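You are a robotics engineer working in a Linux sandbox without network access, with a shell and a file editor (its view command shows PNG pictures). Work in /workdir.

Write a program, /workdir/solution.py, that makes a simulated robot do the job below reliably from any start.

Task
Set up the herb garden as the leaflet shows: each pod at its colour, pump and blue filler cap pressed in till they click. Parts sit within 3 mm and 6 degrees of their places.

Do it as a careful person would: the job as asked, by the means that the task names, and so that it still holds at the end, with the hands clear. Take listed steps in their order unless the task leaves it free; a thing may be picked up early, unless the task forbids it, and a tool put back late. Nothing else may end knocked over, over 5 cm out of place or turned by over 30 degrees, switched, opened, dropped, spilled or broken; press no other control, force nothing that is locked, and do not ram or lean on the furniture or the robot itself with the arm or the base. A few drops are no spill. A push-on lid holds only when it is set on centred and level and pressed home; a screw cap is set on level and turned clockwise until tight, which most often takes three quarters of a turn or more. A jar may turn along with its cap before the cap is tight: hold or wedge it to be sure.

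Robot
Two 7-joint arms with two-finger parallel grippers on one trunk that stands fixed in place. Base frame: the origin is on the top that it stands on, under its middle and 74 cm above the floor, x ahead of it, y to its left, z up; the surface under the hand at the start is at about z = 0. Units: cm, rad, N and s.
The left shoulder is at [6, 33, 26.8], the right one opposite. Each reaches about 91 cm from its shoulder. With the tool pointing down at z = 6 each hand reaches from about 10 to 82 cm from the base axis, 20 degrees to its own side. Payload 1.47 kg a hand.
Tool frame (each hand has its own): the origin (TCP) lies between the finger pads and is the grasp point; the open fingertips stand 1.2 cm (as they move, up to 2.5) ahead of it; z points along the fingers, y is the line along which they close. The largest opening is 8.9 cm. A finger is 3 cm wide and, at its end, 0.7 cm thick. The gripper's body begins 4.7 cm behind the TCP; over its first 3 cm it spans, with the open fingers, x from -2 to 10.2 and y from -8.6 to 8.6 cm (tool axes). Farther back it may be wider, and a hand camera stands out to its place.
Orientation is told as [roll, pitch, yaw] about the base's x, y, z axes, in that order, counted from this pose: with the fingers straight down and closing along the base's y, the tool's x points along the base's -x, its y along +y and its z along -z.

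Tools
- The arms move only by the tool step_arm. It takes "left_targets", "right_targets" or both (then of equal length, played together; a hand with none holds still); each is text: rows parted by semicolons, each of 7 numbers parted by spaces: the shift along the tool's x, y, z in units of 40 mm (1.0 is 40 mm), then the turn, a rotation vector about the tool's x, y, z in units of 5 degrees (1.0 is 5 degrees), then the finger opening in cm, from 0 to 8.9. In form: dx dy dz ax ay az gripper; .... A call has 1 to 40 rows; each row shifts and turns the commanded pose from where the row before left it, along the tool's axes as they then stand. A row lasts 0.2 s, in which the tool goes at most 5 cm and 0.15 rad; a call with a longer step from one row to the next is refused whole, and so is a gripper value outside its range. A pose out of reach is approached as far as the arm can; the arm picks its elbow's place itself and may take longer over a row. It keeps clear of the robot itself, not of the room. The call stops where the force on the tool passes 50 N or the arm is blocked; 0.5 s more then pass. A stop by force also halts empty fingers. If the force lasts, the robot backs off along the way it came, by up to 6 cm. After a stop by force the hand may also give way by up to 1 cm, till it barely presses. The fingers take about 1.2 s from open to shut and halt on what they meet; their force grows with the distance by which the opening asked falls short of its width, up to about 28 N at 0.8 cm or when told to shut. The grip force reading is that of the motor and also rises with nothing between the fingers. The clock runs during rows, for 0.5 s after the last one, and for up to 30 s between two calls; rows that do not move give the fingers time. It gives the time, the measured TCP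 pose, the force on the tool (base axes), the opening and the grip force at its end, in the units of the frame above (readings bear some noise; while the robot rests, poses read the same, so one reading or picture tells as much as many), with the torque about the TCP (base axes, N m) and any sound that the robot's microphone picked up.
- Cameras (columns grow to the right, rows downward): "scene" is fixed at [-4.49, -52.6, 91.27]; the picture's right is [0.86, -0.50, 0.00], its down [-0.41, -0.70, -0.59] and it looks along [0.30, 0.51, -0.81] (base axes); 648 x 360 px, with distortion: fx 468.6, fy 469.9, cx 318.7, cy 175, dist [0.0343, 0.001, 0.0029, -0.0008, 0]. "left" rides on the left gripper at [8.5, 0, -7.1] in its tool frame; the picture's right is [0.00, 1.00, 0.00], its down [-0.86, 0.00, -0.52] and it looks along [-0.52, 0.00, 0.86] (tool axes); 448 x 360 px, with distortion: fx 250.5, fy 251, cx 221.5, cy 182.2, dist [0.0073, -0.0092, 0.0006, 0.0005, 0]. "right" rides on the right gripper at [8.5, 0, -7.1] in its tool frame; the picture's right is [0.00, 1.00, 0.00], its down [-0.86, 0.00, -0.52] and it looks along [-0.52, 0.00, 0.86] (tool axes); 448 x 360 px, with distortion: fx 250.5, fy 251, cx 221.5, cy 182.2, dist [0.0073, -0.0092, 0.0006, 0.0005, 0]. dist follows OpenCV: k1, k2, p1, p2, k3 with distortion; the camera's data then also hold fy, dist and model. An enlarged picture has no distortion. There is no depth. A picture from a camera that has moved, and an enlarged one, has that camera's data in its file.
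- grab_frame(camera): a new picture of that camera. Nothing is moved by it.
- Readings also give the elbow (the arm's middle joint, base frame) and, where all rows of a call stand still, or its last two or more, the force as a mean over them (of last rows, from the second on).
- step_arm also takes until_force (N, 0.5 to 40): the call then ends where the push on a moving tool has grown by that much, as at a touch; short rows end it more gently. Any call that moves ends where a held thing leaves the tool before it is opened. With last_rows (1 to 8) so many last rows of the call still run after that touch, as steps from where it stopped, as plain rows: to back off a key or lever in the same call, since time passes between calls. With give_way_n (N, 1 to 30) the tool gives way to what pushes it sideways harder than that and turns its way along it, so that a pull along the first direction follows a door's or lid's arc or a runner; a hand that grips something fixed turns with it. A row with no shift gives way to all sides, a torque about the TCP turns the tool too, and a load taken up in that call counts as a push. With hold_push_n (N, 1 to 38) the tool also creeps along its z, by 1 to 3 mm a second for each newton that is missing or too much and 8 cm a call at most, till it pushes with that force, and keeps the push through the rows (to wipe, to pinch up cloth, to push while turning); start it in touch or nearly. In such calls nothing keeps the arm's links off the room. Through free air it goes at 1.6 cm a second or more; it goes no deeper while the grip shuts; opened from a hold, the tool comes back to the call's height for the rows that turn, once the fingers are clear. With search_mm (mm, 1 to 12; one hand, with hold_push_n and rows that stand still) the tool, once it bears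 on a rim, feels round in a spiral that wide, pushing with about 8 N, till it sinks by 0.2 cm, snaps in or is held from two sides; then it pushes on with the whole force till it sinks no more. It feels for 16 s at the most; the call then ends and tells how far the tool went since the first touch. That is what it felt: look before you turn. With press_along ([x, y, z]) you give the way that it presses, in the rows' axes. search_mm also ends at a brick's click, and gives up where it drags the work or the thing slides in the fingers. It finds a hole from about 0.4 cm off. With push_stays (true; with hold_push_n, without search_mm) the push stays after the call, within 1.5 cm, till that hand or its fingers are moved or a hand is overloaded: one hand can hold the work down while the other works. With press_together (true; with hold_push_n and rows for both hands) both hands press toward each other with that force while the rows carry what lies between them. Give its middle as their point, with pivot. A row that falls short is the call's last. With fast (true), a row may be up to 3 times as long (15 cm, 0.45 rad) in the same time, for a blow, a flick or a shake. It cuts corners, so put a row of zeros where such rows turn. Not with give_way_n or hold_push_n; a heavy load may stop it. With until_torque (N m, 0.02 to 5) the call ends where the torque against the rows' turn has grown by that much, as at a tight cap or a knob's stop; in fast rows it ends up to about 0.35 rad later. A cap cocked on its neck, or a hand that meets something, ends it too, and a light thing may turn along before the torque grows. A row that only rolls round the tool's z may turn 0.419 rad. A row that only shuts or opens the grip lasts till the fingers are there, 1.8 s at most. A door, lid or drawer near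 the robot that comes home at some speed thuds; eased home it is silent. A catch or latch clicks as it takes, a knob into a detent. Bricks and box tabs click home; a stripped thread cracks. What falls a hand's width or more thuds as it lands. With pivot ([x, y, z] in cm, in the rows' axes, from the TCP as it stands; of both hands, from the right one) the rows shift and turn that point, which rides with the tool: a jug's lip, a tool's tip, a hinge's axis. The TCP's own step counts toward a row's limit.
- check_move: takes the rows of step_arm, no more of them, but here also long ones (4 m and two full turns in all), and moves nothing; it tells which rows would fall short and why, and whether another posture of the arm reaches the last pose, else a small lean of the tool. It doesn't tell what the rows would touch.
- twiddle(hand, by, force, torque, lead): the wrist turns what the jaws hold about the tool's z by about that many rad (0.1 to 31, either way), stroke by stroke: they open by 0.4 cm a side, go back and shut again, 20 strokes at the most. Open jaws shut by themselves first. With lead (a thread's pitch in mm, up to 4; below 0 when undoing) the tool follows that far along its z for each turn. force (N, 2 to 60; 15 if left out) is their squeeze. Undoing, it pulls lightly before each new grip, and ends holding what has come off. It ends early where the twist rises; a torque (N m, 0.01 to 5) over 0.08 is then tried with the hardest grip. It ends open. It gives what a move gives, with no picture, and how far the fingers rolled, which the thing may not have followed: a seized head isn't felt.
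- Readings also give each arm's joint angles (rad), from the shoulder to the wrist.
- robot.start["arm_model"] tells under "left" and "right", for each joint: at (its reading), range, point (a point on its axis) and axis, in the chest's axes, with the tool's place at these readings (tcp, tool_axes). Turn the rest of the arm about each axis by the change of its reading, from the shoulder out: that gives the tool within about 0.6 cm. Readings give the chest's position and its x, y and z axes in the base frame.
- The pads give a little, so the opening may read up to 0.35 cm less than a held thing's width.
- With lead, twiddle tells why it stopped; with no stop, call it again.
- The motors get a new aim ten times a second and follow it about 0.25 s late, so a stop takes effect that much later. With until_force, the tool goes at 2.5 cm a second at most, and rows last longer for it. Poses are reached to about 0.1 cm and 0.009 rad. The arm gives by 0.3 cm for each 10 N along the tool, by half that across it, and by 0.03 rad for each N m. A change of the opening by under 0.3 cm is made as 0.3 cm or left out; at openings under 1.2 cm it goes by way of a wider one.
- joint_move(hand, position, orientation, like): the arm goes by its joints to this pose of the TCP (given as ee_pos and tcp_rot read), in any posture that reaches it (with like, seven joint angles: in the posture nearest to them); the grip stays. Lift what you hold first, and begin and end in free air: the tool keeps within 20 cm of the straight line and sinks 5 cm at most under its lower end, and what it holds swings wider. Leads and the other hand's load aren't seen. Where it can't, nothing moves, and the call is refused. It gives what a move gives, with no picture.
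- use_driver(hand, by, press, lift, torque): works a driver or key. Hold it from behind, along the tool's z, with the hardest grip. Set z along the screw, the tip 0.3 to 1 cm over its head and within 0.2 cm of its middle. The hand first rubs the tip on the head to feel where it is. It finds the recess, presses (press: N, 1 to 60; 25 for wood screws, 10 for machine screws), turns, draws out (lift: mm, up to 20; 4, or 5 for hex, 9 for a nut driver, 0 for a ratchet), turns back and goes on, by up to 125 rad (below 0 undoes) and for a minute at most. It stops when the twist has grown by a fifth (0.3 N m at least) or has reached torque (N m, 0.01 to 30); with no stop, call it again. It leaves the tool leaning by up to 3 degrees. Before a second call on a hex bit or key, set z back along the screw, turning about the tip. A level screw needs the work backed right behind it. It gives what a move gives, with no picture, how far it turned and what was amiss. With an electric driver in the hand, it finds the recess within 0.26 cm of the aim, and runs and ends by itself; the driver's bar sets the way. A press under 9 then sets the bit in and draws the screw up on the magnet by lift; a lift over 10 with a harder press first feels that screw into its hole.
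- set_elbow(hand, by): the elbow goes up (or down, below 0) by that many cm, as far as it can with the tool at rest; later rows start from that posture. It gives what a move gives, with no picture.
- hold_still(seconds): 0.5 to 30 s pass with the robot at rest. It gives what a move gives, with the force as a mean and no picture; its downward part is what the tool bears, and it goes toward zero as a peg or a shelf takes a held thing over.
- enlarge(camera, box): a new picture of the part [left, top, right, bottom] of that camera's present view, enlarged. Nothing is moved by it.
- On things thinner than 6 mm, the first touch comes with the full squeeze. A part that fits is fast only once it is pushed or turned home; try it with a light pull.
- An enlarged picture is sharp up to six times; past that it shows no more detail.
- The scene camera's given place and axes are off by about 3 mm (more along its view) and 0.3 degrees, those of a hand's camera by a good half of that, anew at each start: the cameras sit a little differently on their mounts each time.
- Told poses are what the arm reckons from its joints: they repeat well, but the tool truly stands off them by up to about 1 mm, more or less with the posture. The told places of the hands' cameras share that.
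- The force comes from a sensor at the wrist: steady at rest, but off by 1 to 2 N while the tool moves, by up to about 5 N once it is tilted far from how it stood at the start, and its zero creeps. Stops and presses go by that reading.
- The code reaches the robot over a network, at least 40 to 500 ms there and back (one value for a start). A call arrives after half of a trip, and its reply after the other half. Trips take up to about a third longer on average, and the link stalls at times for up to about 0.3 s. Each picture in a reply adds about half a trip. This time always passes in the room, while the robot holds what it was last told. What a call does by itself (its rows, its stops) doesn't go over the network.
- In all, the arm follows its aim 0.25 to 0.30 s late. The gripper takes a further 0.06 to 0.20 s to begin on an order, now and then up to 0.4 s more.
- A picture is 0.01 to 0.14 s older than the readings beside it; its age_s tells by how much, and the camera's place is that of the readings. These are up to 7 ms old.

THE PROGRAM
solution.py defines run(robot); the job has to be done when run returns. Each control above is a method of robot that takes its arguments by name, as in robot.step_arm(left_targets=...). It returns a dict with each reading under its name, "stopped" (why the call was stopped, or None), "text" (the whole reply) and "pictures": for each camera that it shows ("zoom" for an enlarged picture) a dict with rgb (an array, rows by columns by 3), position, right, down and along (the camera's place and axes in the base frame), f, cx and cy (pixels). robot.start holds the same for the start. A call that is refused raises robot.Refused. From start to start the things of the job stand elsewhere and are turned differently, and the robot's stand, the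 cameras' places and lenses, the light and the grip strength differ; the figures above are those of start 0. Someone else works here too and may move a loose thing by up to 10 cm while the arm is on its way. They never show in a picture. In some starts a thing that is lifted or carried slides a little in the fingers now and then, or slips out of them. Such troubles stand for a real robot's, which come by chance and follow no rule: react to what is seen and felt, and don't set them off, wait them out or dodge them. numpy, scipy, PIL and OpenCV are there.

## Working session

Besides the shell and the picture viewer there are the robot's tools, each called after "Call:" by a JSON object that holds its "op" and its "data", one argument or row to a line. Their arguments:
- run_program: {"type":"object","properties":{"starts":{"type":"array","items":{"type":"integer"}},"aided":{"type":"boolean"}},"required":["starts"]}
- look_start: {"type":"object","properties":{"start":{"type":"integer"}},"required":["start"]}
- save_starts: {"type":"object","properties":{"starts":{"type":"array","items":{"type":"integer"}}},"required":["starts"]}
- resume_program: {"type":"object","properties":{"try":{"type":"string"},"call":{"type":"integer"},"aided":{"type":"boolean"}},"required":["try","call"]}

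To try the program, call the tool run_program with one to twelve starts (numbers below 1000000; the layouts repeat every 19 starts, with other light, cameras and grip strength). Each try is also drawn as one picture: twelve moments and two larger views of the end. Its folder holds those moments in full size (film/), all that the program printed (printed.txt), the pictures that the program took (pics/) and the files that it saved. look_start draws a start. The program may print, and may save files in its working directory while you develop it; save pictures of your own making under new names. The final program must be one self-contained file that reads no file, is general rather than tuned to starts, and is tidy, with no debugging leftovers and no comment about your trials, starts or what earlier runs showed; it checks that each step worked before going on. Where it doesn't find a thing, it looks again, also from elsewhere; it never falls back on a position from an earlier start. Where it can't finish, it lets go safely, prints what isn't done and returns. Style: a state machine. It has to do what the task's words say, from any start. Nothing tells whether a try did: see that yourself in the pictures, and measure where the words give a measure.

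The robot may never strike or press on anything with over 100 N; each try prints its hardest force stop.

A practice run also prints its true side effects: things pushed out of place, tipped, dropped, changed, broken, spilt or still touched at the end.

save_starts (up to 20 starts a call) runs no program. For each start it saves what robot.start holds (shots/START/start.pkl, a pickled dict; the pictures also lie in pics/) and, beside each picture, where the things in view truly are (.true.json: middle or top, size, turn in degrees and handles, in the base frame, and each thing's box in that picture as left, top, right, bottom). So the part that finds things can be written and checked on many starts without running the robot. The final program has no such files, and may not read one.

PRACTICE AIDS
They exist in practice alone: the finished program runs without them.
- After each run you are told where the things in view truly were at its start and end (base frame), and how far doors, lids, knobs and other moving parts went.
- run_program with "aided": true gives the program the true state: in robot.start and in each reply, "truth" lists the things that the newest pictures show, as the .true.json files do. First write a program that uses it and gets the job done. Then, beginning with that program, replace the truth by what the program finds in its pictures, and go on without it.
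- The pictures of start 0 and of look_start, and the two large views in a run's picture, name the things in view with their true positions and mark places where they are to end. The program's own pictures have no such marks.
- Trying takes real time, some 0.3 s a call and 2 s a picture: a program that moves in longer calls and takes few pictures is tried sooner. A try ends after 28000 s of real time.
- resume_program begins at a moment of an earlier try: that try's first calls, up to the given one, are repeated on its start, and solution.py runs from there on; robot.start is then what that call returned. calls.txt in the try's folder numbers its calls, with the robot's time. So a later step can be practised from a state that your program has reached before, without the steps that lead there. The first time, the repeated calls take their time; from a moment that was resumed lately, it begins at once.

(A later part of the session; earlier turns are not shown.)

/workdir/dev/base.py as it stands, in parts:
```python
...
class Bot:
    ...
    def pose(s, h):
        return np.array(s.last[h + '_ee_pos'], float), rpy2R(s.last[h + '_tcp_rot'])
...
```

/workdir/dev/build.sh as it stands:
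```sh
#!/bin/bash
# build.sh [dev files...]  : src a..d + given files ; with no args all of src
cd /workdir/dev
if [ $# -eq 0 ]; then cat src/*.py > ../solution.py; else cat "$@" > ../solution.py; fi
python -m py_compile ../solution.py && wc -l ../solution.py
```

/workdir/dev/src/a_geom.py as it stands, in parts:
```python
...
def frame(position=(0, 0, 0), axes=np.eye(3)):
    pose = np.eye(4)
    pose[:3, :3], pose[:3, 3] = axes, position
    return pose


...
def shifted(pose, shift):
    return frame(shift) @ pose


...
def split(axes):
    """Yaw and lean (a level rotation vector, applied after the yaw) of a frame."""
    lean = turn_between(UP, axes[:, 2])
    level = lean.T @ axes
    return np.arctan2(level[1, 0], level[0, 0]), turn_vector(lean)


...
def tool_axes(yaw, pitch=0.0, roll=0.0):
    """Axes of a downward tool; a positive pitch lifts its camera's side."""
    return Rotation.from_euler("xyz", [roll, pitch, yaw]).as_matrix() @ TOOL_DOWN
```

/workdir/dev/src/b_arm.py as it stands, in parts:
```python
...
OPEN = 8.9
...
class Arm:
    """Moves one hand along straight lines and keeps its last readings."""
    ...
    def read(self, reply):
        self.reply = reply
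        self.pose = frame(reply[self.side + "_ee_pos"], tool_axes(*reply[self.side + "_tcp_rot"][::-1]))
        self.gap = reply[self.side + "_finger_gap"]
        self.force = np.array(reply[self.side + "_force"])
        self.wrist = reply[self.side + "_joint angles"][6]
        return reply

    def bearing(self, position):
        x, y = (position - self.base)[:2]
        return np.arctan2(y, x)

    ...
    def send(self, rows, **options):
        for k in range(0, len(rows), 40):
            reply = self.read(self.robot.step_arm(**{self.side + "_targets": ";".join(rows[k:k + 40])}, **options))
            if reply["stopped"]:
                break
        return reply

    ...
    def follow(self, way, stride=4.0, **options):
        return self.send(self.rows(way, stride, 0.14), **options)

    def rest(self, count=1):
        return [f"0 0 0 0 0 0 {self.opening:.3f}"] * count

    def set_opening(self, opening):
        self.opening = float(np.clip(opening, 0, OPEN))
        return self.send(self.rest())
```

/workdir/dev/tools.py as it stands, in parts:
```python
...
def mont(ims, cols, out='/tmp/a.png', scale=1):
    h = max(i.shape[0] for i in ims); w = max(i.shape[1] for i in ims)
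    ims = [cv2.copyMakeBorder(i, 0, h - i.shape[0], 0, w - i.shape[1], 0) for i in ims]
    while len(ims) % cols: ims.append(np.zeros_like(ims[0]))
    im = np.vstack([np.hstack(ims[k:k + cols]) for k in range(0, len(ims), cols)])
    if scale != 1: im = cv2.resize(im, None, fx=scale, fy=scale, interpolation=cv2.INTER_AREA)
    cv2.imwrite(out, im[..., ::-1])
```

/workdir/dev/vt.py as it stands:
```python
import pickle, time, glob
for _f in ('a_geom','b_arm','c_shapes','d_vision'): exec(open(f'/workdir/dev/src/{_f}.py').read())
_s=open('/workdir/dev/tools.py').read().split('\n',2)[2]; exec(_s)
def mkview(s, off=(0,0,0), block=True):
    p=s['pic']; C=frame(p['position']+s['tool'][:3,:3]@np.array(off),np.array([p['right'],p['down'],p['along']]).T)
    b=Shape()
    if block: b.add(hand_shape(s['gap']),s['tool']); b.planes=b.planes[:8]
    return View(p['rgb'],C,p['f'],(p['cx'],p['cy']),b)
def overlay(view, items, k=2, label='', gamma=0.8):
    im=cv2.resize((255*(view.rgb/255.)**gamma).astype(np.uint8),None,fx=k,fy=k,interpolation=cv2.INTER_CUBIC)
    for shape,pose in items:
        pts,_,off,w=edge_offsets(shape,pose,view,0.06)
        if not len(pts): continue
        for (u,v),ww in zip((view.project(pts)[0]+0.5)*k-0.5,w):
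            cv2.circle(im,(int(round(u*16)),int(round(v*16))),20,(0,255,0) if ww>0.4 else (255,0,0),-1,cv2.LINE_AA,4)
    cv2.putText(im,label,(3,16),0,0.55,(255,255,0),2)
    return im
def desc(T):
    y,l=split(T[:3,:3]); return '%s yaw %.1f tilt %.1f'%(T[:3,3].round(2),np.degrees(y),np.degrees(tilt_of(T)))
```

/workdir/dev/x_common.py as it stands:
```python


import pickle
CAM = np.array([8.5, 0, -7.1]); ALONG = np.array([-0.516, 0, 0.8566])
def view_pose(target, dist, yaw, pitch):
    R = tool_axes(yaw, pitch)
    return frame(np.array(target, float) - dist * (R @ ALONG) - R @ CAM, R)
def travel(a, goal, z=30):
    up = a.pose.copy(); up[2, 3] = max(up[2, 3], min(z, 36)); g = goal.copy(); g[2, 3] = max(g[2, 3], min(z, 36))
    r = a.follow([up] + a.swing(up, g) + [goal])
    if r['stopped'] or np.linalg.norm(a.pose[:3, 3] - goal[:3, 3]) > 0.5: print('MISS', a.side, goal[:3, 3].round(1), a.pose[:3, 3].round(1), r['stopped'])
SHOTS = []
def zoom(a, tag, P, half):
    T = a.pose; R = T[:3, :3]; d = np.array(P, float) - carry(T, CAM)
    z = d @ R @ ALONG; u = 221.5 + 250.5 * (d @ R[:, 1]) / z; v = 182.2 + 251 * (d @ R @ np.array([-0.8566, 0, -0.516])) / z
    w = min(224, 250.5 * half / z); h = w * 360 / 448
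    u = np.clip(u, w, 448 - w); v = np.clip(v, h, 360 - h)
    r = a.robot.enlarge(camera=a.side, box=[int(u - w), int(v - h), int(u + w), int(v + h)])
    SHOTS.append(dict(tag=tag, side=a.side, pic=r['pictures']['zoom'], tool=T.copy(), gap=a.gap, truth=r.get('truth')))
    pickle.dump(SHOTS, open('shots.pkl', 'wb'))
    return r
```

View /workdir/runs/008_start0/film.png

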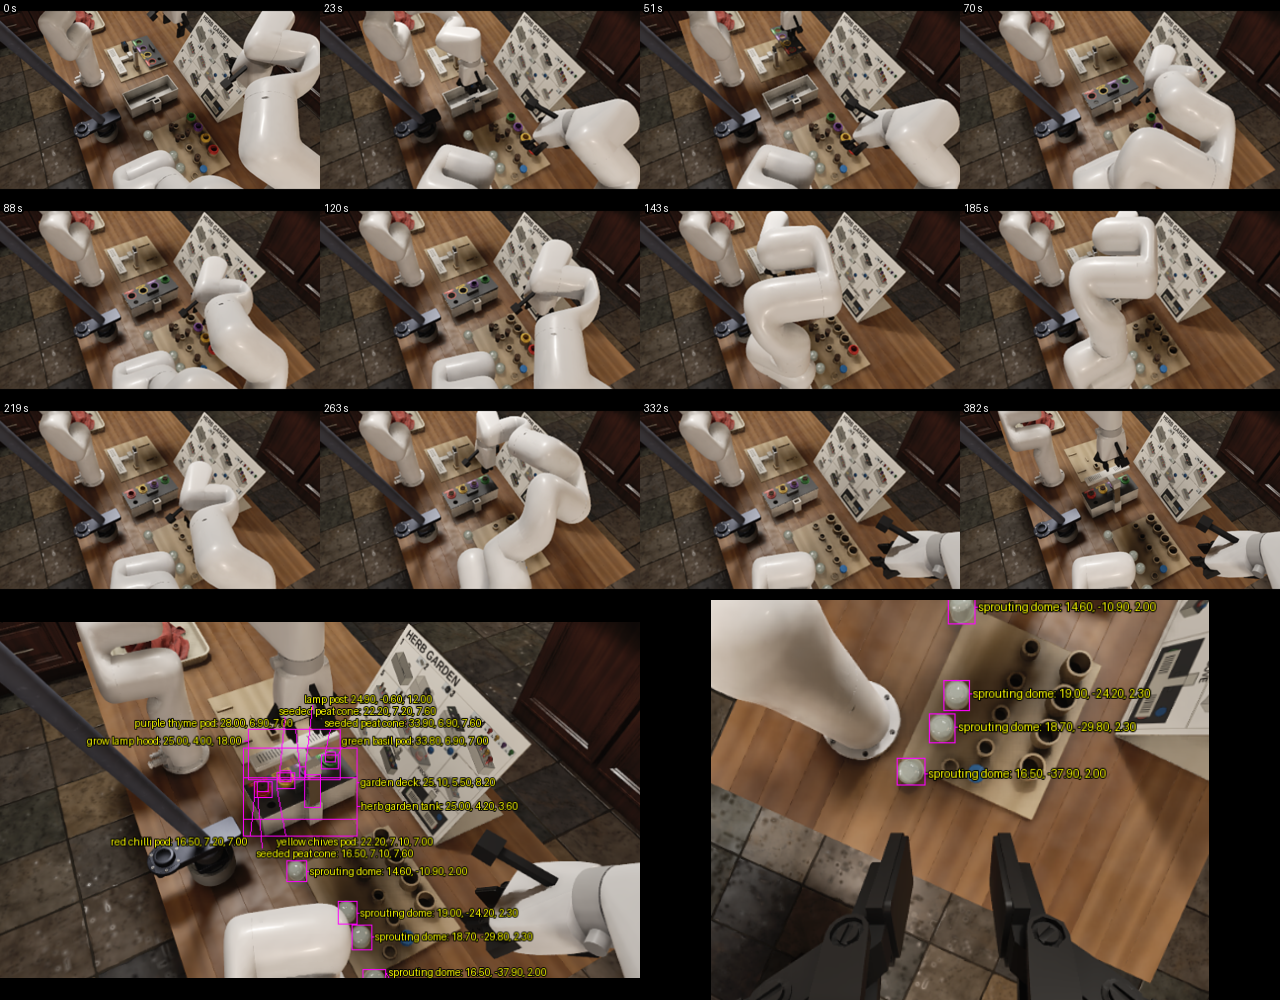

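```bash
cd /workdir && ls runs/008_start0/film; head -24 runs/008_start0/calls.txt | cut -c1-200; grep -i -n 'click\|sound\|thud' runs/008_start0/calls.txt runs/008_start0/printed.txt | head
cat > /tmp/t1.py <<'E'
exec(open('/workdir/dev/vt.py').read())
S=pickle.load(open('/workdir/runs/008_start0/shots.pkl','rb'))
print([(i,s['tag']) for i,s in enumerate(S)])
ims=[S[i]['pic']['rgb'] for i in (1,2,3,4,5,6,7,8,-8,-7,-6,-5,-4,-3,-2,-1)]
ims=[(255*(i/255.)**0.7).astype(np.uint8) for i in ims]
mont(ims,4)
E
python /tmp/t1.py
```

```text
00_0s.png
01_23s.png
02_51s.png
03_70s.png
04_88s.png
05_120s.png
06_143s.png
07_185s.png
08_219s.png
09_263s.png
10_332s.png
11_382s.png
1 3.8 s step_arm
2 3.9 s enlarge
3 11.0 s step_arm
4 11.1 s enlarge
5 12.9 s step_arm
6 14.9 s step_arm
7 17.3 s step_arm
8 17.4 s enlarge
9 23.3 s step_arm
10 23.4 s enlarge
11 29.7 s step_arm
12 31.3 s step_arm
13 32.9 s step_arm
14 34.5 s step_arm
15 36.2 s step_arm
16 38.8 s step_arm
17 40.0 s step_arm
18 40.1 s enlarge
19 44.5 s step_arm
20 44.6 s enlarge
21 46.5 s step_arm
22 48.1 s step_arm
23 50.6 s step_arm
24 50.7 s enlarge
[(0, 'board'), (1, 'pump_hover'), (2, 'pump_held'), (3, 'pump_over'), (4, 'pump_after'), (5, 'deck_hover'), (6, 'deck_held'), (7, 'deck_over'), (8, 'deck_after'), (9, 'pod_hover'), (10, 'pod_held'), (11, 'pod_over'), (12, 'pod_after'), (13, 'pod_hover'), (14, 'pod_held'), (15, 'pod_over'), (16, 'pod_after'), (17, 'pod_hover'), (18, 'pod_held'), (19, 'pod_over'), (20, 'pod_after'), (21, 'pod_hover'), (22, 'pod_held'), (23, 'pod_over'), (24, 'pod_after'), (25, 'cone_hover'), (26, 'cone_held'), (27, 'cone_over'), (28, 'cone_after'), (29, 'cone_hover'), (30, 'cone_held'), (31, 'cone_over'), (32, 'cone_after'), (33, 'cone_hover'), (34, 'cone_held'), (35, 'cone_over'), (36, 'cone_after'),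 (37, 'cone_hover'), (38, 'cone_held'), (39, 'cone_over'), (40, 'cone_after'), (41, 'dome_hover'), (42, 'dome_held'), (43, 'dome_over'), (44, 'dome_after'), (45, 'dome_hover'), (46, 'dome_held'), (47, 'dome_over'), (48, 'dome_after'), (49, 'cap_hover'), (50, 'cap_held'), (51, 'cap_over'), (52, 'cap_after'), (53, 'post_hover'), (54, 'post_held'), (55, 'post_over'), (56, 'post_after'), (57, 'hood_hover'), (58, 'hood_held'), (59, 'hood_over'), (60, 'hood_after')]
```

View /tmp/a.png

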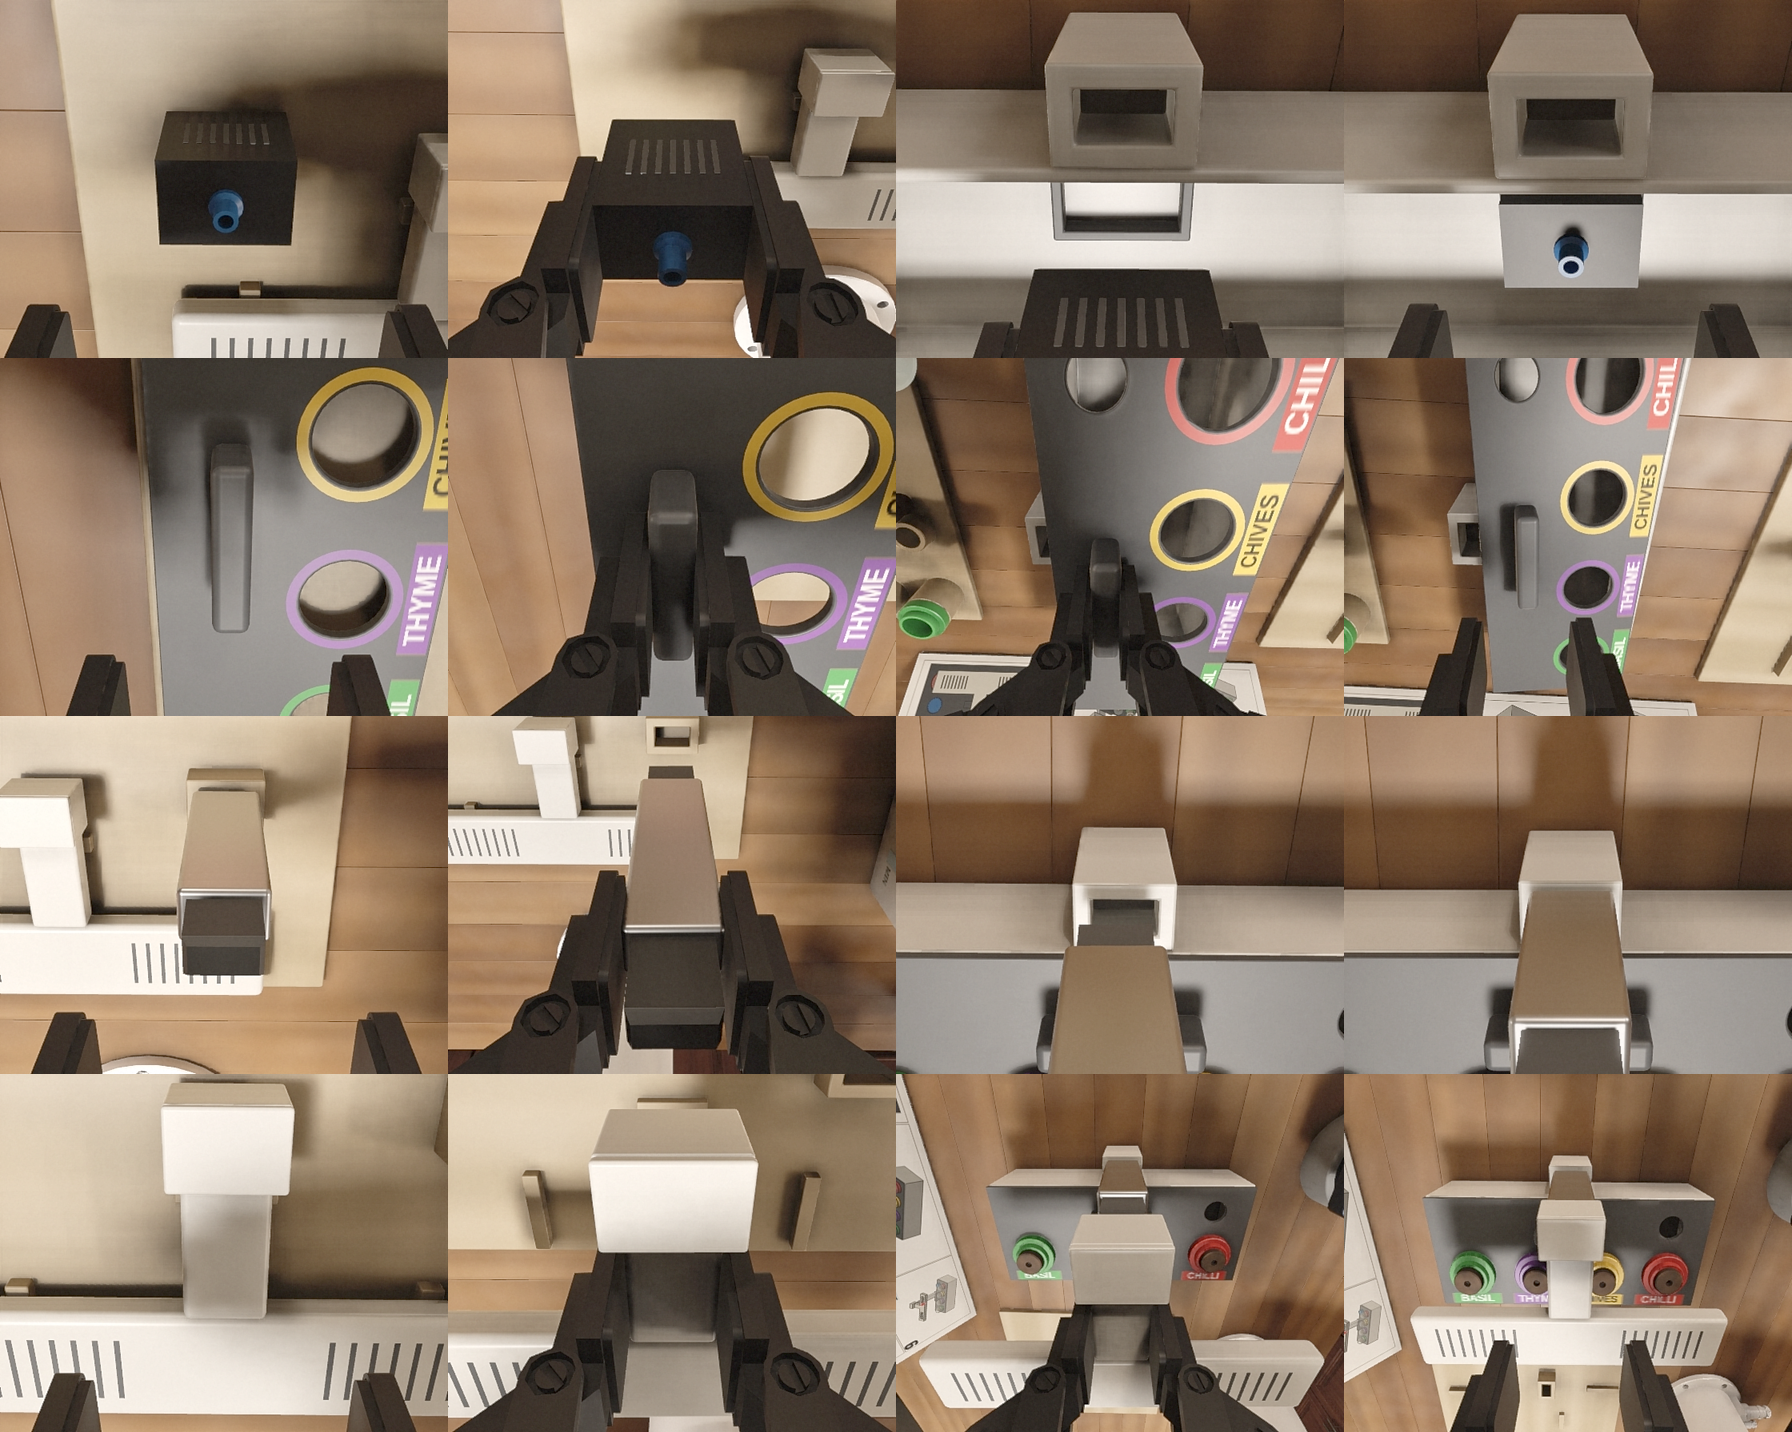

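```bash
cd /workdir && cat > /tmp/t1.py <<'E'
exec(open('/workdir/dev/vt.py').read())
S=pickle.load(open('/workdir/runs/007_start12/shots.pkl','rb'))
ims=[S[i]['pic']['rgb'] for i in (6,10,11,12,14)]
for i in (6,10,11,12,14): print(i,S[i]['tag'],S[i]['pic']['position'].round(1), (S[i]['held'][:3,0].round(1),S[i]['held'][:3,3].round(1)) if 'held' in S[i] else '')
ims=[(255*(i/255.)**0.5).astype(np.uint8) for i in ims]
l=cv2.imread('/workdir/runs/003_start4/pics/004_zoom.png')[...,::-1]
ims.append(cv2.resize(l[110:340,230:520],None,fx=1.55,fy=1.55,interpolation=cv2.INTER_CUBIC))
mont(ims,3)
E
python /tmp/t1.py
```

```text
6 pump [29.7 37.8 39. ] 
10 hover [38.3 37.7 21. ] 
11 own_pump [44.7 16.  36.9] 
12 side_pump [ 35.9 -21.3  32.6] (array([ 1., -0., -0.]), array([36.1, 16. , 29.9]))
14 side_pump [ 35.9 -21.3  32.6] (array([ 0., -1., -0.]), array([36., 16., 30.]))
```

View /tmp/a.png

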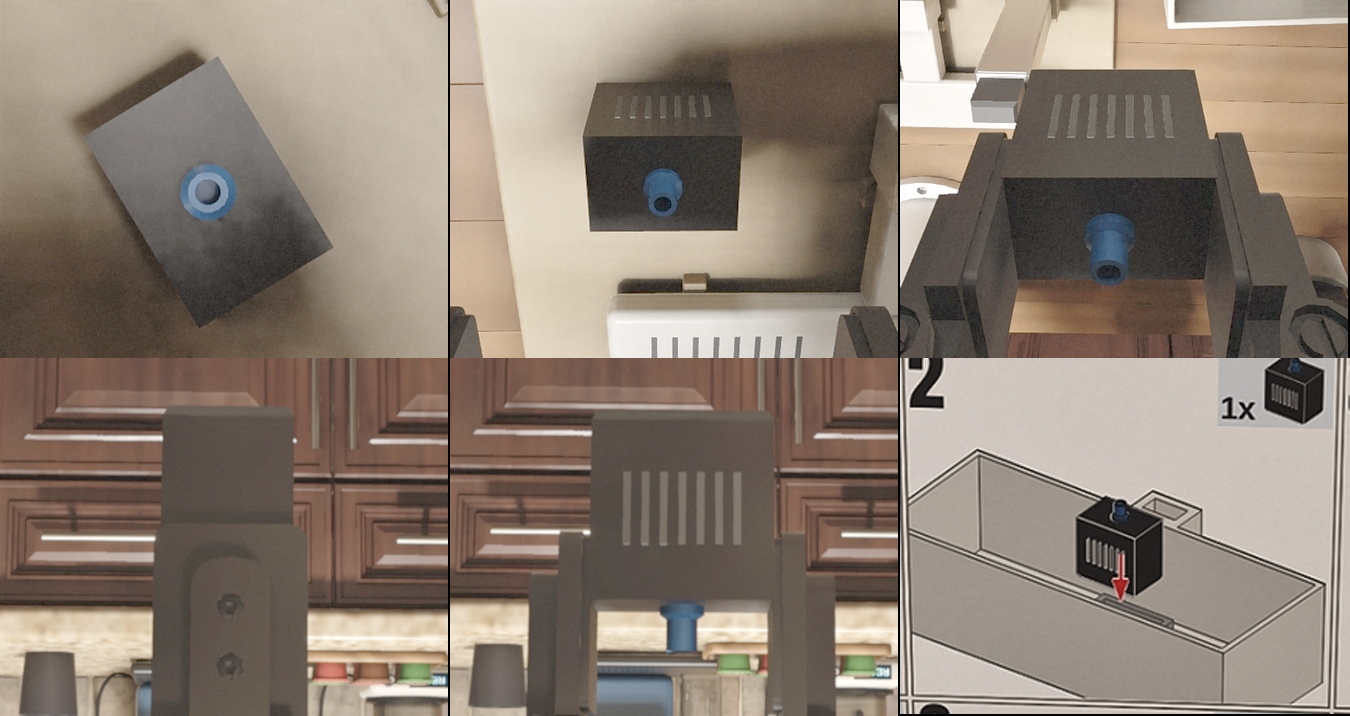

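```bash
cd /workdir/dev && cat > e3.py <<'E'
def run(robot):
    import pickle
    st = pickle.load(open('/workdir/shots/0/start.pkl', 'rb')) if 'arm_model' not in robot.start else None
    print([k for k in robot.start if 'right' not in k])
    if st: robot.start['arm_model'] = st['arm_model']
    L = Arm(robot, 'left'); L.opening = 0
    def say(tag, r):
        extra = [l for l in r['text'].split('\n') if not l.startswith(('left_', 'right_', 'chest', 'clock', 'left joints', 'right joints'))]
        print(tag, L.pose[:3, 3].round(2), L.force.round(1), L.gap, r['stopped'], extra, [k for k in r if k not in robot.start])
    z0 = L.pose.copy()
    for k in range(12):
        say('step', L.send(['0 0 0.025 0 0 0 0'] + L.rest(2)))
    L.set_opening(5.2); L.follow([shifted(L.pose, [0, 0, 10])])
    r = zoom(L, 'a', [25, 3.6, 3], 5); print([(x['name'], x['centre'], x['yaw'], x['tilt'], x['foot_top_z']) for x in r['truth']])
    travel(L, view_pose([25, 3.6, 3], 22, -np.pi / 2, 0.0), 20); zoom(L, 'b', [25, 3.6, 3], 5)
    travel(L, view_pose([25, 3.6, 3], 22, 0, 0.0), 20); zoom(L, 'b', [25, 3.6, 3], 5)
E
./build.sh src/a_geom.py src/b_arm.py src/c_shapes.py x_common.py e3.py
```

```text
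416 ../solution.py
```

Call:
{"op": "resume_program", "data": {
  "try": "008_start0",
  "call": 11,
  "aided": true
}}

```text
start 0: the program ran to its end; ended at 64 s after 19 calls; force stops 0; side effects: none; picture: runs/009_start0/film.png
truly, at the start (base frame, cm): herb garden tank middle [25.1, 4.2, 3.6], turned 179.0 degrees; garden deck middle [39.5, 34.4, 2.8], turned -93.0 degrees; green basil pod middle [34.6, -13.9, 3.1], turned -93.0 degrees; seeded peat cone middle [24.6, -13.7, 3.1], turned 148.0 degrees; sprouting dome middle [14.6, -10.9, 2.0], turned -147.0 degrees; purple thyme pod middle [34.3, -19.5, 3.1], turned -93.0 degrees; seeded peat cone middle [24.3, -19.2, 3.1], turned -101.0 degrees; yellow chives pod middle [34.0, -25.1, 3.1], turned -93.0 degrees; seeded peat cone middle [29.2, -19.2, 3.1], turned 42.0 degrees; sprouting dome middle [19.0, -24.2, 2.3], turned -93.0 degrees; red chilli pod middle [33.7, -30.7, 3.1], turned -93.0 degrees; seeded peat cone middle [26.2, -30.2, 3.1], turned -93.0 degrees; sprouting dome middle [18.7, -29.8, 2.3], turned -93.0 degrees; lamp post middle [28.6, 27.0, 8.0], turned -93.0 degrees; grow lamp hood middle [24.4, 35.3, 3.0], turned -93.0 degrees; garden pump middle [29.5, 43.0, 3.4], turned -93.0 degrees
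truly, at the end (base frame, cm): herb garden tank middle [25.0, 4.2, 3.6], turned 179.0 degrees; garden deck middle [39.5, 34.4, 2.8], turned -93.0 degrees; green basil pod middle [34.6, -13.9, 3.1], turned -93.0 degrees; seeded peat cone middle [24.6, -13.7, 3.1], turned 148.0 degrees; sprouting dome middle [14.6, -10.9, 2.0], turned -147.0 degrees; purple thyme pod middle [34.3, -19.5, 3.1], turned -93.0 degrees; seeded peat cone middle [24.3, -19.2, 3.1], turned -101.0 degrees; sprouting dome middle [16.5, -37.9, 2.0], turned 97.0 degrees; yellow chives pod middle [34.0, -25.1, 3.1], turned -93.0 degrees; seeded peat cone middle [29.2, -19.2, 3.1], turned 42.0 degrees; sprouting dome middle [19.0, -24.2, 2.3], turned -93.0 degrees; red chilli pod middle [33.7, -30.7, 3.1], turned -93.0 degrees; seeded peat cone middle [26.2, -30.2, 3.1], turned -93.0 degrees; sprouting dome middle [18.7, -29.8, 2.3], turned -93.0 degrees; lamp post middle [28.6, 27.0, 8.0], turned -93.0 degrees; grow lamp hood middle [24.4, 35.3, 3.0], turned -93.0 degrees
['stopped', 'text', 'clock', 'left_ee_pos', 'left_tcp_rot', 'left_force', 'left_ft_torque', 'left_finger_gap', 'left_gripper_force', 'left_joint angles', 'left_elbow', "left joints allow a turn about the tool's z of", 'chest position', 'chest axes', 'stopped in row 28 (left hand)', 'truth', 'pictures', 'arm_model']
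step [25.04  3.61  5.39] [ 0.2 -0.7  3.1] 4.01 None [] ['left_mean force', 'right_mean force']
step [25.09  3.6   5.39] [0.3 0.7 5.4] 4.01 None [] ['left_mean force', 'right_mean force']
step [25.08  3.57  5.38] [0.6 0.9 7.4] 4.01 None [] ['left_mean force', 'right_mean force']
step [25.09  3.57  5.38] [-0.8  0.9 10. ] 4.01 None [] ['left_mean force', 'right_mean force']
step [25.1   3.58  5.37] [-1.8  1.7 12.9] 4.01 None [] ['left_mean force', 'right_mean force']
step [25.1   3.57  5.37] [-2.7  2.7 15.9] 4.01 None [] ['left_mean force', 'right_mean force']
step [25.06  3.6   5.27] [-4.2  4.2 17.2] 4.01 None ['heard: snap'] ['left_mean force', 'right_mean force', 'heard']
step [25.06  3.6   5.27] [-4.   4.1 17. ] 4.01 None [] ['left_mean force', 'right_mean force']
step [25.06  3.59  5.27] [-6.7  7.2 23.8] 4.01 None [] ['left_mean force', 'right_mean force']
step [25.06  3.59  5.27] [-7.2  7.7 26.3] 4.01 None [] ['left_mean force', 'right_mean force']
step [25.07  3.59  5.26] [-7.6  8.9 29.4] 4.01 None [] ['left_mean force', 'right_mean force']
step [25.07  3.59  5.26] [-7.7  8.9 29.4] 4.01 None [] ['left_mean force', 'right_mean force']
[('herb garden tank', [25.0, 4.2, 3.6], 179.0, 0, [0.0, 7.2]), ('garden deck', [39.5, 34.4, 2.8], -93.0, 0, [1.0, 4.5]), ('green basil pod', [34.6, -13.9, 3.1], -93.0, 0, [0.9, 5.2]), ('seeded peat cone', [24.6, -13.7, 3.1], 148.0, 0, [0.8, 5.4]), ('sprouting dome', [14.6, -10.9, 2.0], -147.0, 16, [-0.2, 4.2]), ('purple thyme pod', [34.3, -19.5, 3.1], -93.0, 0, [0.9, 5.2]), ('seeded peat cone', [24.3, -19.2, 3.1], -101.0, 0, [0.8, 5.4]), ('yellow chives pod', [34.0, -25.1, 3.1], -93.0, 0, [0.9, 5.2]), ('seeded peat cone', [29.2, -19.2, 3.1], 42.0, 0, [0.8, 5.4]), ('sprouting dome', [19.0, -24.2, 2.3], -93.0, 0, [0.8, 3.8]), ('red chilli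 pod', [33.7, -30.7, 3.1], -93.0, 0, [0.9, 5.2]), ('seeded peat cone', [26.2, -30.2, 3.1], -93.0, 0, [0.8, 5.4]), ('sprouting dome', [18.7, -29.8, 2.3], -93.0, 0, [0.8, 3.8]), ('lamp post', [28.6, 27.0, 8.0], -93.0, 0, [0.8, 15.2]), ('grow lamp hood', [24.4, 35.3, 3.0], -93.0, 0, [1.5, 4.4]), ('garden pump', [25.0, 3.6, 3.3], 179.0, 0, [0.7, 5.9])]
```

```bash
cd /workdir
cat > /tmp/t1.py <<'E'
exec(open('/workdir/dev/vt.py').read())
S=pickle.load(open('/workdir/runs/009_start0/shots.pkl','rb'))
ims=[s['pic']['rgb'] for s in S]
for st in (6,9,2):
    s=pickle.load(open(f'/workdir/runs/006_start{st}/shots.pkl','rb'))
    s=[x for x in s if x['tag']=='tray'][0]
    rgb=s['pic']['rgb'].astype(float); v,u=np.nonzero(rgb[...,2]-rgb[...,0]>25); u,v=int(np.median(u)),int(np.median(v))
    ims.append(cv2.resize(cv2.getRectSubPix(s['pic']['rgb'],(112,90),(u,v)),None,fx=4,fy=4,interpolation=cv2.INTER_CUBIC))
ims=[(255*(i/255.)**0.5).astype(np.uint8) for i in ims]
mont(ims,3)
E
python /tmp/t1.py
```

```text
(no output)
```

View /tmp/a.png

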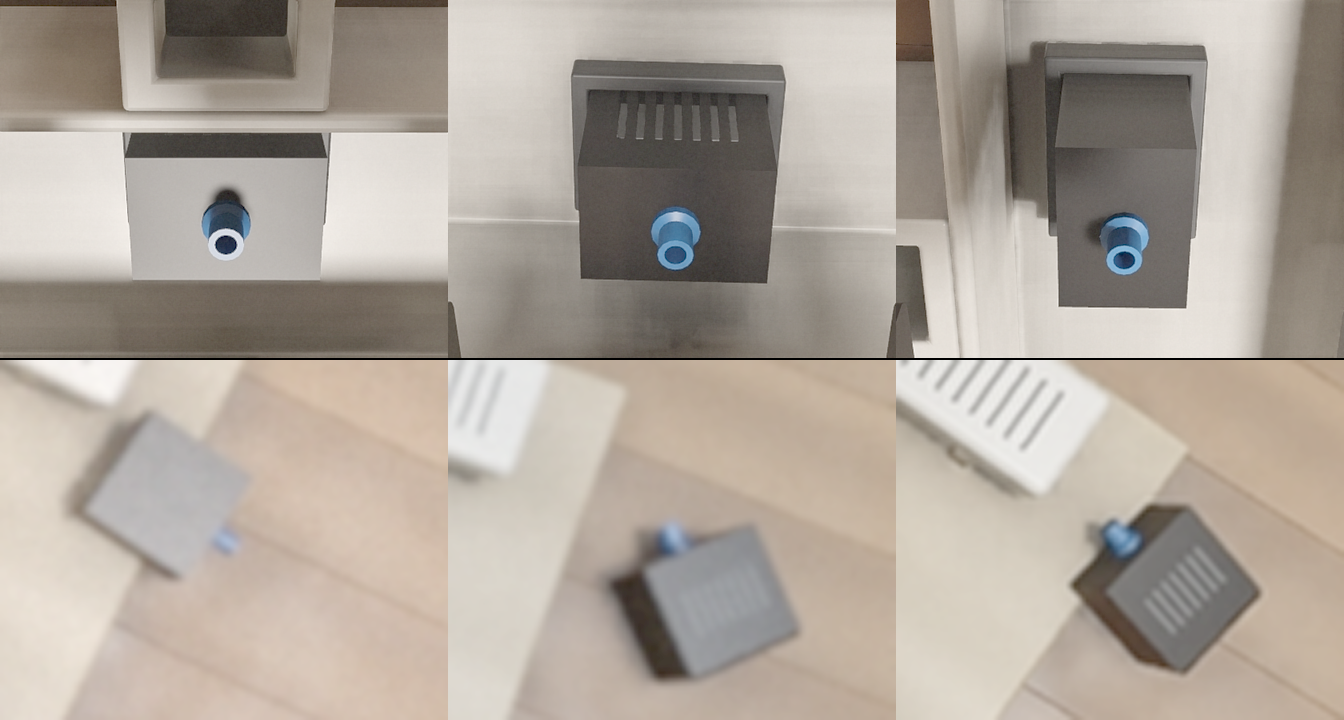

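```bash
cd /workdir/dev
cat > e4.py <<'E'
def run(robot):
    L, R = Arm(robot, 'left'), Arm(robot, 'right')
    def shot(a, tag, box):
        r = robot.enlarge(camera=a.side, box=box)
        SHOTS.append(dict(tag=tag, side=a.side, pic=r['pictures']['zoom'], tool=a.pose.copy(), gap=a.gap, truth=r.get('truth')))
    def tiles(a, tag):
        for u in (0, 220):
            for v in (0, 177):
                shot(a, tag, [u, v, u + 228, v + 183])
    def fingers(a):
        shot(a, 'open', [92, 150, 352, 359])
        a.set_opening(3.0); a.send(a.rest(2)); shot(a, 'half', [152, 160, 292, 272]); a.set_opening(OPEN)
    travel(R, view_pose([28, -24, 0], 48, -0.5, .54), 36); tiles(R, 'board')
    travel(R, view_pose([25, -45, 0], 45, -1.2, .54), 36)
    travel(L, view_pose([36, 4, 0], 48, 0, .54), 36); tiles(L, 'tank')
    travel(L, view_pose([33, 34, 0], 48, 0.5, .54), 36); tiles(L, 'tray')
    for a in (L, R):
        travel(a, frame([36, a.outward * 36, 30], tool_axes(a.outward * 0.3, -0.2)), 36); fingers(a)
    pickle.dump(SHOTS, open('shots.pkl', 'wb'))
E
./build.sh src/a_geom.py src/b_arm.py src/c_shapes.py x_common.py e4.py
```

```text
419 ../solution.py
```

Call:
{"op": "run_program", "data": {
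  "starts": [19],
  "aided": true
}}

```text
start 19: the program ran to its end; ended at 27 s after 28 calls; force stops 0; side effects: none; picture: runs/010_start19/film.png
truly, at the start (base frame, cm): herb garden tank middle [25.1, 4.2, 3.6], turned 179.0 degrees; garden deck middle [39.5, 34.4, 2.8], turned -93.0 degrees; green basil pod middle [34.6, -13.9, 3.1], turned -93.0 degrees; seeded peat cone middle [24.6, -13.7, 3.1], turned 148.0 degrees; sprouting dome middle [14.6, -10.9, 2.0], turned -147.0 degrees; purple thyme pod middle [34.3, -19.5, 3.1], turned -93.0 degrees; seeded peat cone middle [24.3, -19.2, 3.1], turned -101.0 degrees; sprouting dome middle [16.5, -37.9, 2.0], turned 97.0 degrees; yellow chives pod middle [34.0, -25.1, 3.1], turned -93.0 degrees; seeded peat cone middle [29.2, -19.2, 3.1], turned 42.0 degrees; sprouting dome middle [19.0, -24.2, 2.3], turned -93.0 degrees; red chilli pod middle [33.7, -30.7, 3.1], turned -93.0 degrees; seeded peat cone middle [26.2, -30.2, 3.1], turned -93.0 degrees; sprouting dome middle [18.7, -29.8, 2.3], turned -93.0 degrees; lamp post middle [28.6, 27.0, 8.0], turned -93.0 degrees; grow lamp hood middle [24.4, 35.3, 3.0], turned -93.0 degrees
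truly, at the end (base frame, cm): herb garden tank middle [25.1, 4.2, 3.6], turned 179.0 degrees; garden deck middle [39.5, 34.4, 2.8], turned -93.0 degrees; green basil pod middle [34.6, -13.9, 3.1], turned -93.0 degrees; seeded peat cone middle [24.6, -13.7, 3.1], turned 148.0 degrees; sprouting dome middle [14.6, -10.9, 2.0], turned -147.0 degrees; purple thyme pod middle [34.3, -19.5, 3.1], turned -93.0 degrees; seeded peat cone middle [24.3, -19.2, 3.1], turned -101.0 degrees; sprouting dome middle [16.5, -37.9, 2.0], turned 97.0 degrees; yellow chives pod middle [34.0, -25.1, 3.1], turned -93.0 degrees; seeded peat cone middle [29.2, -19.2, 3.1], turned 42.0 degrees; sprouting dome middle [19.0, -24.2, 2.3], turned -93.0 degrees; red chilli pod middle [33.7, -30.7, 3.1], turned -93.0 degrees; seeded peat cone middle [26.2, -30.2, 3.1], turned -93.0 degrees; sprouting dome middle [18.7, -29.8, 2.3], turned -93.0 degrees; lamp post middle [28.6, 27.0, 8.0], turned -93.0 degrees; grow lamp hood middle [24.4, 35.3, 3.0], turned -93.0 degrees
```

```bash
cd /workdir/dev && cat >> vt.py <<'E'
def stitch(pics, f=500., size=(896,720)):
    c=np.array([443.5,364.9]); out=np.zeros((size[1],size[0],3),np.uint8)
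    for p in pics:
        k=f/p['f']; M=np.array([[k,0,c[0]-k*p['cx']],[0,k,c[1]-k*p['cy']]])
        cv2.warpAffine(p['rgb'],M,size,out,cv2.INTER_CUBIC,cv2.BORDER_TRANSPARENT)
    return dict(pics[0],rgb=out,f=f,cx=c[0],cy=c[1])
def load(run):
    S=pickle.load(open(glob.glob(f'/workdir/runs/{run}/shots.pkl')[-1],'rb')); out={}
    for tag in ('board','tank','tray'):
        g=[s for s in S if s['tag']==tag]; out[tag]=dict(g[0],pic=stitch([s['pic'] for s in g]),truth=[t for s in g for t in s['truth']])
    for s in S:
        if s['tag'] in('open','half'): out[s['side']+s['tag']]=s
    return out
E
cat > /tmp/t1.py <<'E'
exec(open('/workdir/dev/vt.py').read())
S=pickle.load(open('/workdir/runs/010_start19/shots.pkl','rb'))
for s in S[:4]+S[-4:]: p=s['pic']; print(s['tag'],p['rgb'].shape,p['f'],p['cx'],p['cy'],p['along'],p['position'],s['gap'], [k for k in p if k not in('rgb','f','cx','cy','along','position','right','down')])
D=load('010_start19')
mont([D['board']['pic']['rgb'],D['tank']['pic']['rgb'],D['tray']['pic']['rgb'],np.vstack([np.hstack([D[a+b]['pic']['rgb'][:358,:448] for b in('open','half')]) for a in('left','right')])],2)
E
python /tmp/t1.py
```

```text
board (358, 448, 3) 486.9 434.9 356.7 [ 0.0039 -0.001  -1.    ] [ 27.81 -23.97  47.95] 8.87 ['age_s']
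board (358, 448, 3) 488.9 435.2 10.2 [ 0.004  -0.0011 -1.    ] [ 27.8  -23.97  47.95] 8.87 ['age_s']
board (358, 448, 3) 487.4 3.7 356.7 [ 0.004  -0.0012 -1.    ] [ 27.8  -23.97  47.94] 8.87 ['age_s']
board (358, 448, 3) 489.5 3.2 10.2 [ 0.0041 -0.0013 -1.    ] [ 27.8  -23.96  47.94] 8.87 ['age_s']
open (358, 448, 3) 430.8 223.3 55.1 [ 0.6462  0.1997 -0.7366] [26.67 33.13 35.17] 8.87 ['age_s']
half (358, 448, 3) 801.8 222.5 71.3 [ 0.6465  0.1993 -0.7365] [26.66 33.12 35.18] 3.04 ['age_s']
open (358, 448, 3) 430.8 223.3 55.1 [ 0.6462 -0.1977 -0.7372] [ 26.72 -33.13  35.15] 8.87 ['age_s']
half (358, 448, 3) 801.8 222.5 71.3 [ 0.6462 -0.1971 -0.7372] [ 26.72 -33.13  35.14] 3.04 ['age_s']
```

View /tmp/a.png

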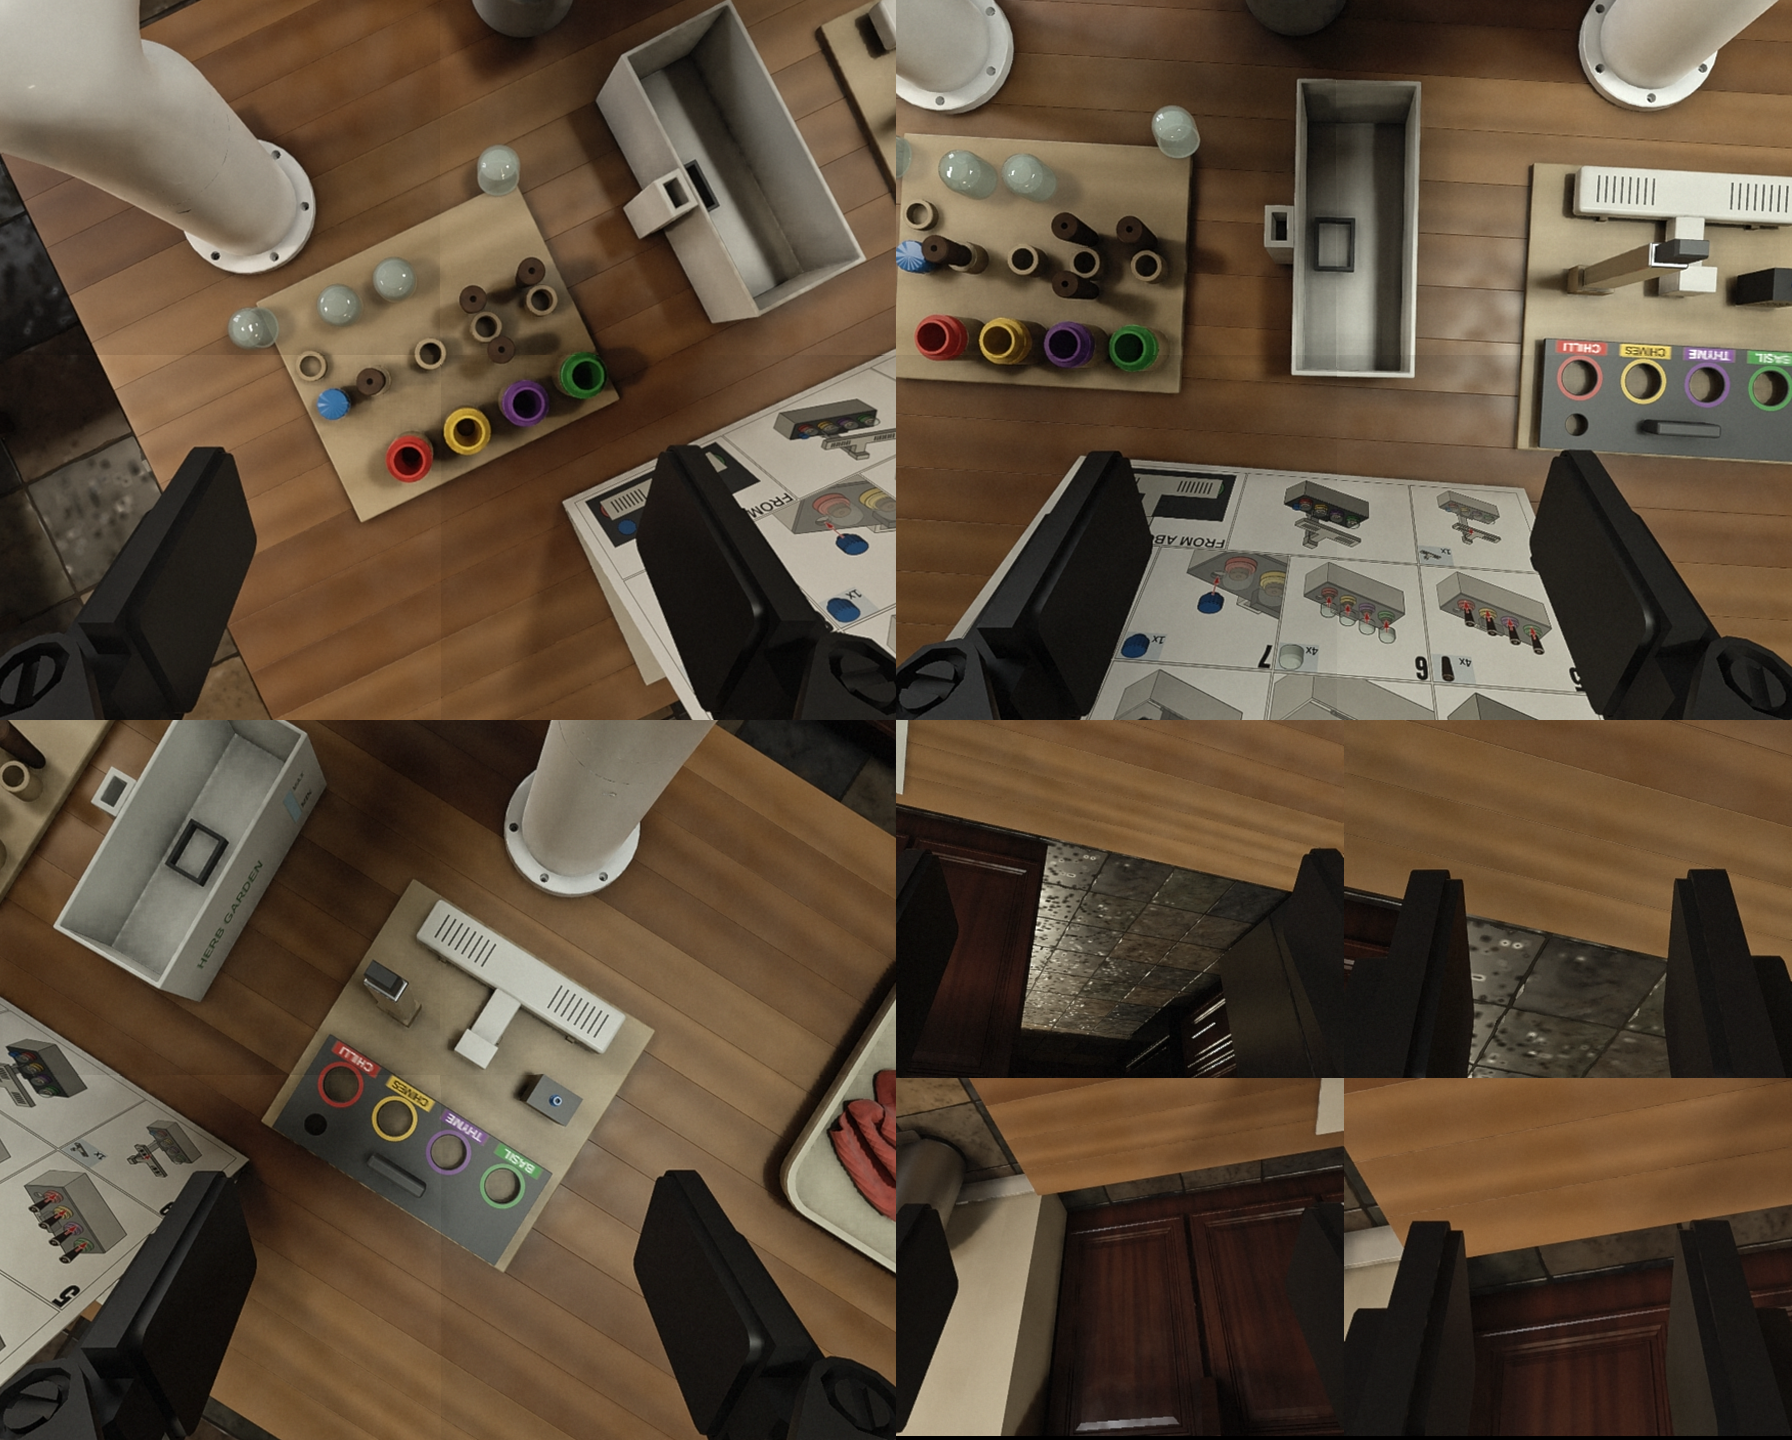

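```bash
cd /workdir/dev && cat > e4.py <<'E'
def run(robot):
    L, R = Arm(robot, 'left'), Arm(robot, 'right')
    def shot(a, tag, box):
        r = robot.enlarge(camera=a.side, box=box)
        SHOTS.append(dict(tag=tag, side=a.side, pic=r['pictures']['zoom'], tool=a.pose.copy(), gap=a.gap, truth=r.get('truth')))
    def tiles(a, tag):
        for u in (0, 220):
            for v in (0, 177):
                shot(a, tag, [u, v, u + 228, v + 183])
    def blue(z, ylim):
        P = []
        for s in SHOTS[-4:]:
            pic = s['pic']; rgb = pic['rgb'].astype(float)
            v, u = np.nonzero(rgb[..., 2] - rgb[..., 0] > 30)
            d = pic['along'] + pic['right'] * ((u - pic['cx']) / pic['f'])[:, None] + pic['down'] * ((v - pic['cy']) / pic['f'])[:, None]
            P += list(pic['position'] + d * ((z - pic['position'][2]) / d[:, 2])[:, None])
        P = np.array(P).reshape(-1, 3); P = P[(P[:, 0] < 42) & (P[:, 0] > 8) & (P[:, 1] > ylim[0]) & (P[:, 1] < ylim[1])]
        return np.median(P, 0) if len(P) else None
    def close(a, tag, P):
        b = a.bearing(np.array(P))
        for yaw in (b + 2.2, b - 2.2):
            g = view_pose(P, 27, yaw, 0.0); travel(a, g, 24); zoom(a, tag, P, 5); SHOTS[-1]['aim'] = np.array(P)
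    travel(R, view_pose([28, -24, 0], 48, -0.5, .54), 36); tiles(R, 'board')
    cap = blue(2, (-52, -20))
    domes = {tuple(t['centre']): t['tilt'] for s in SHOTS for t in s['truth'] if 'dome' in t['name']}
    domes = [d for d in sorted(domes, key=lambda d: -domes[d]) if np.hypot(d[0] - 6, d[1] + 33) > 14]
    for d in domes[:2]: close(R, 'dome', d)
    if cap is not None: close(R, 'cap', cap)
    travel(R, view_pose([25, -45, 0], 45, -1.2, .54), 36)
    travel(L, view_pose([36, 4, 0], 48, 0, .54), 36); tiles(L, 'tank')
    travel(L, view_pose([33, 34, 0], 48, 0.5, .54), 36); tiles(L, 'tray')
    pump = blue(3, (34, 58))
    if pump is not None: close(L, 'pump', pump)
    pickle.dump(SHOTS, open('shots.pkl', 'wb'))
E
./build.sh src/a_geom.py src/b_arm.py src/c_shapes.py x_common.py e4.py
```

```text
434 ../solution.py
```

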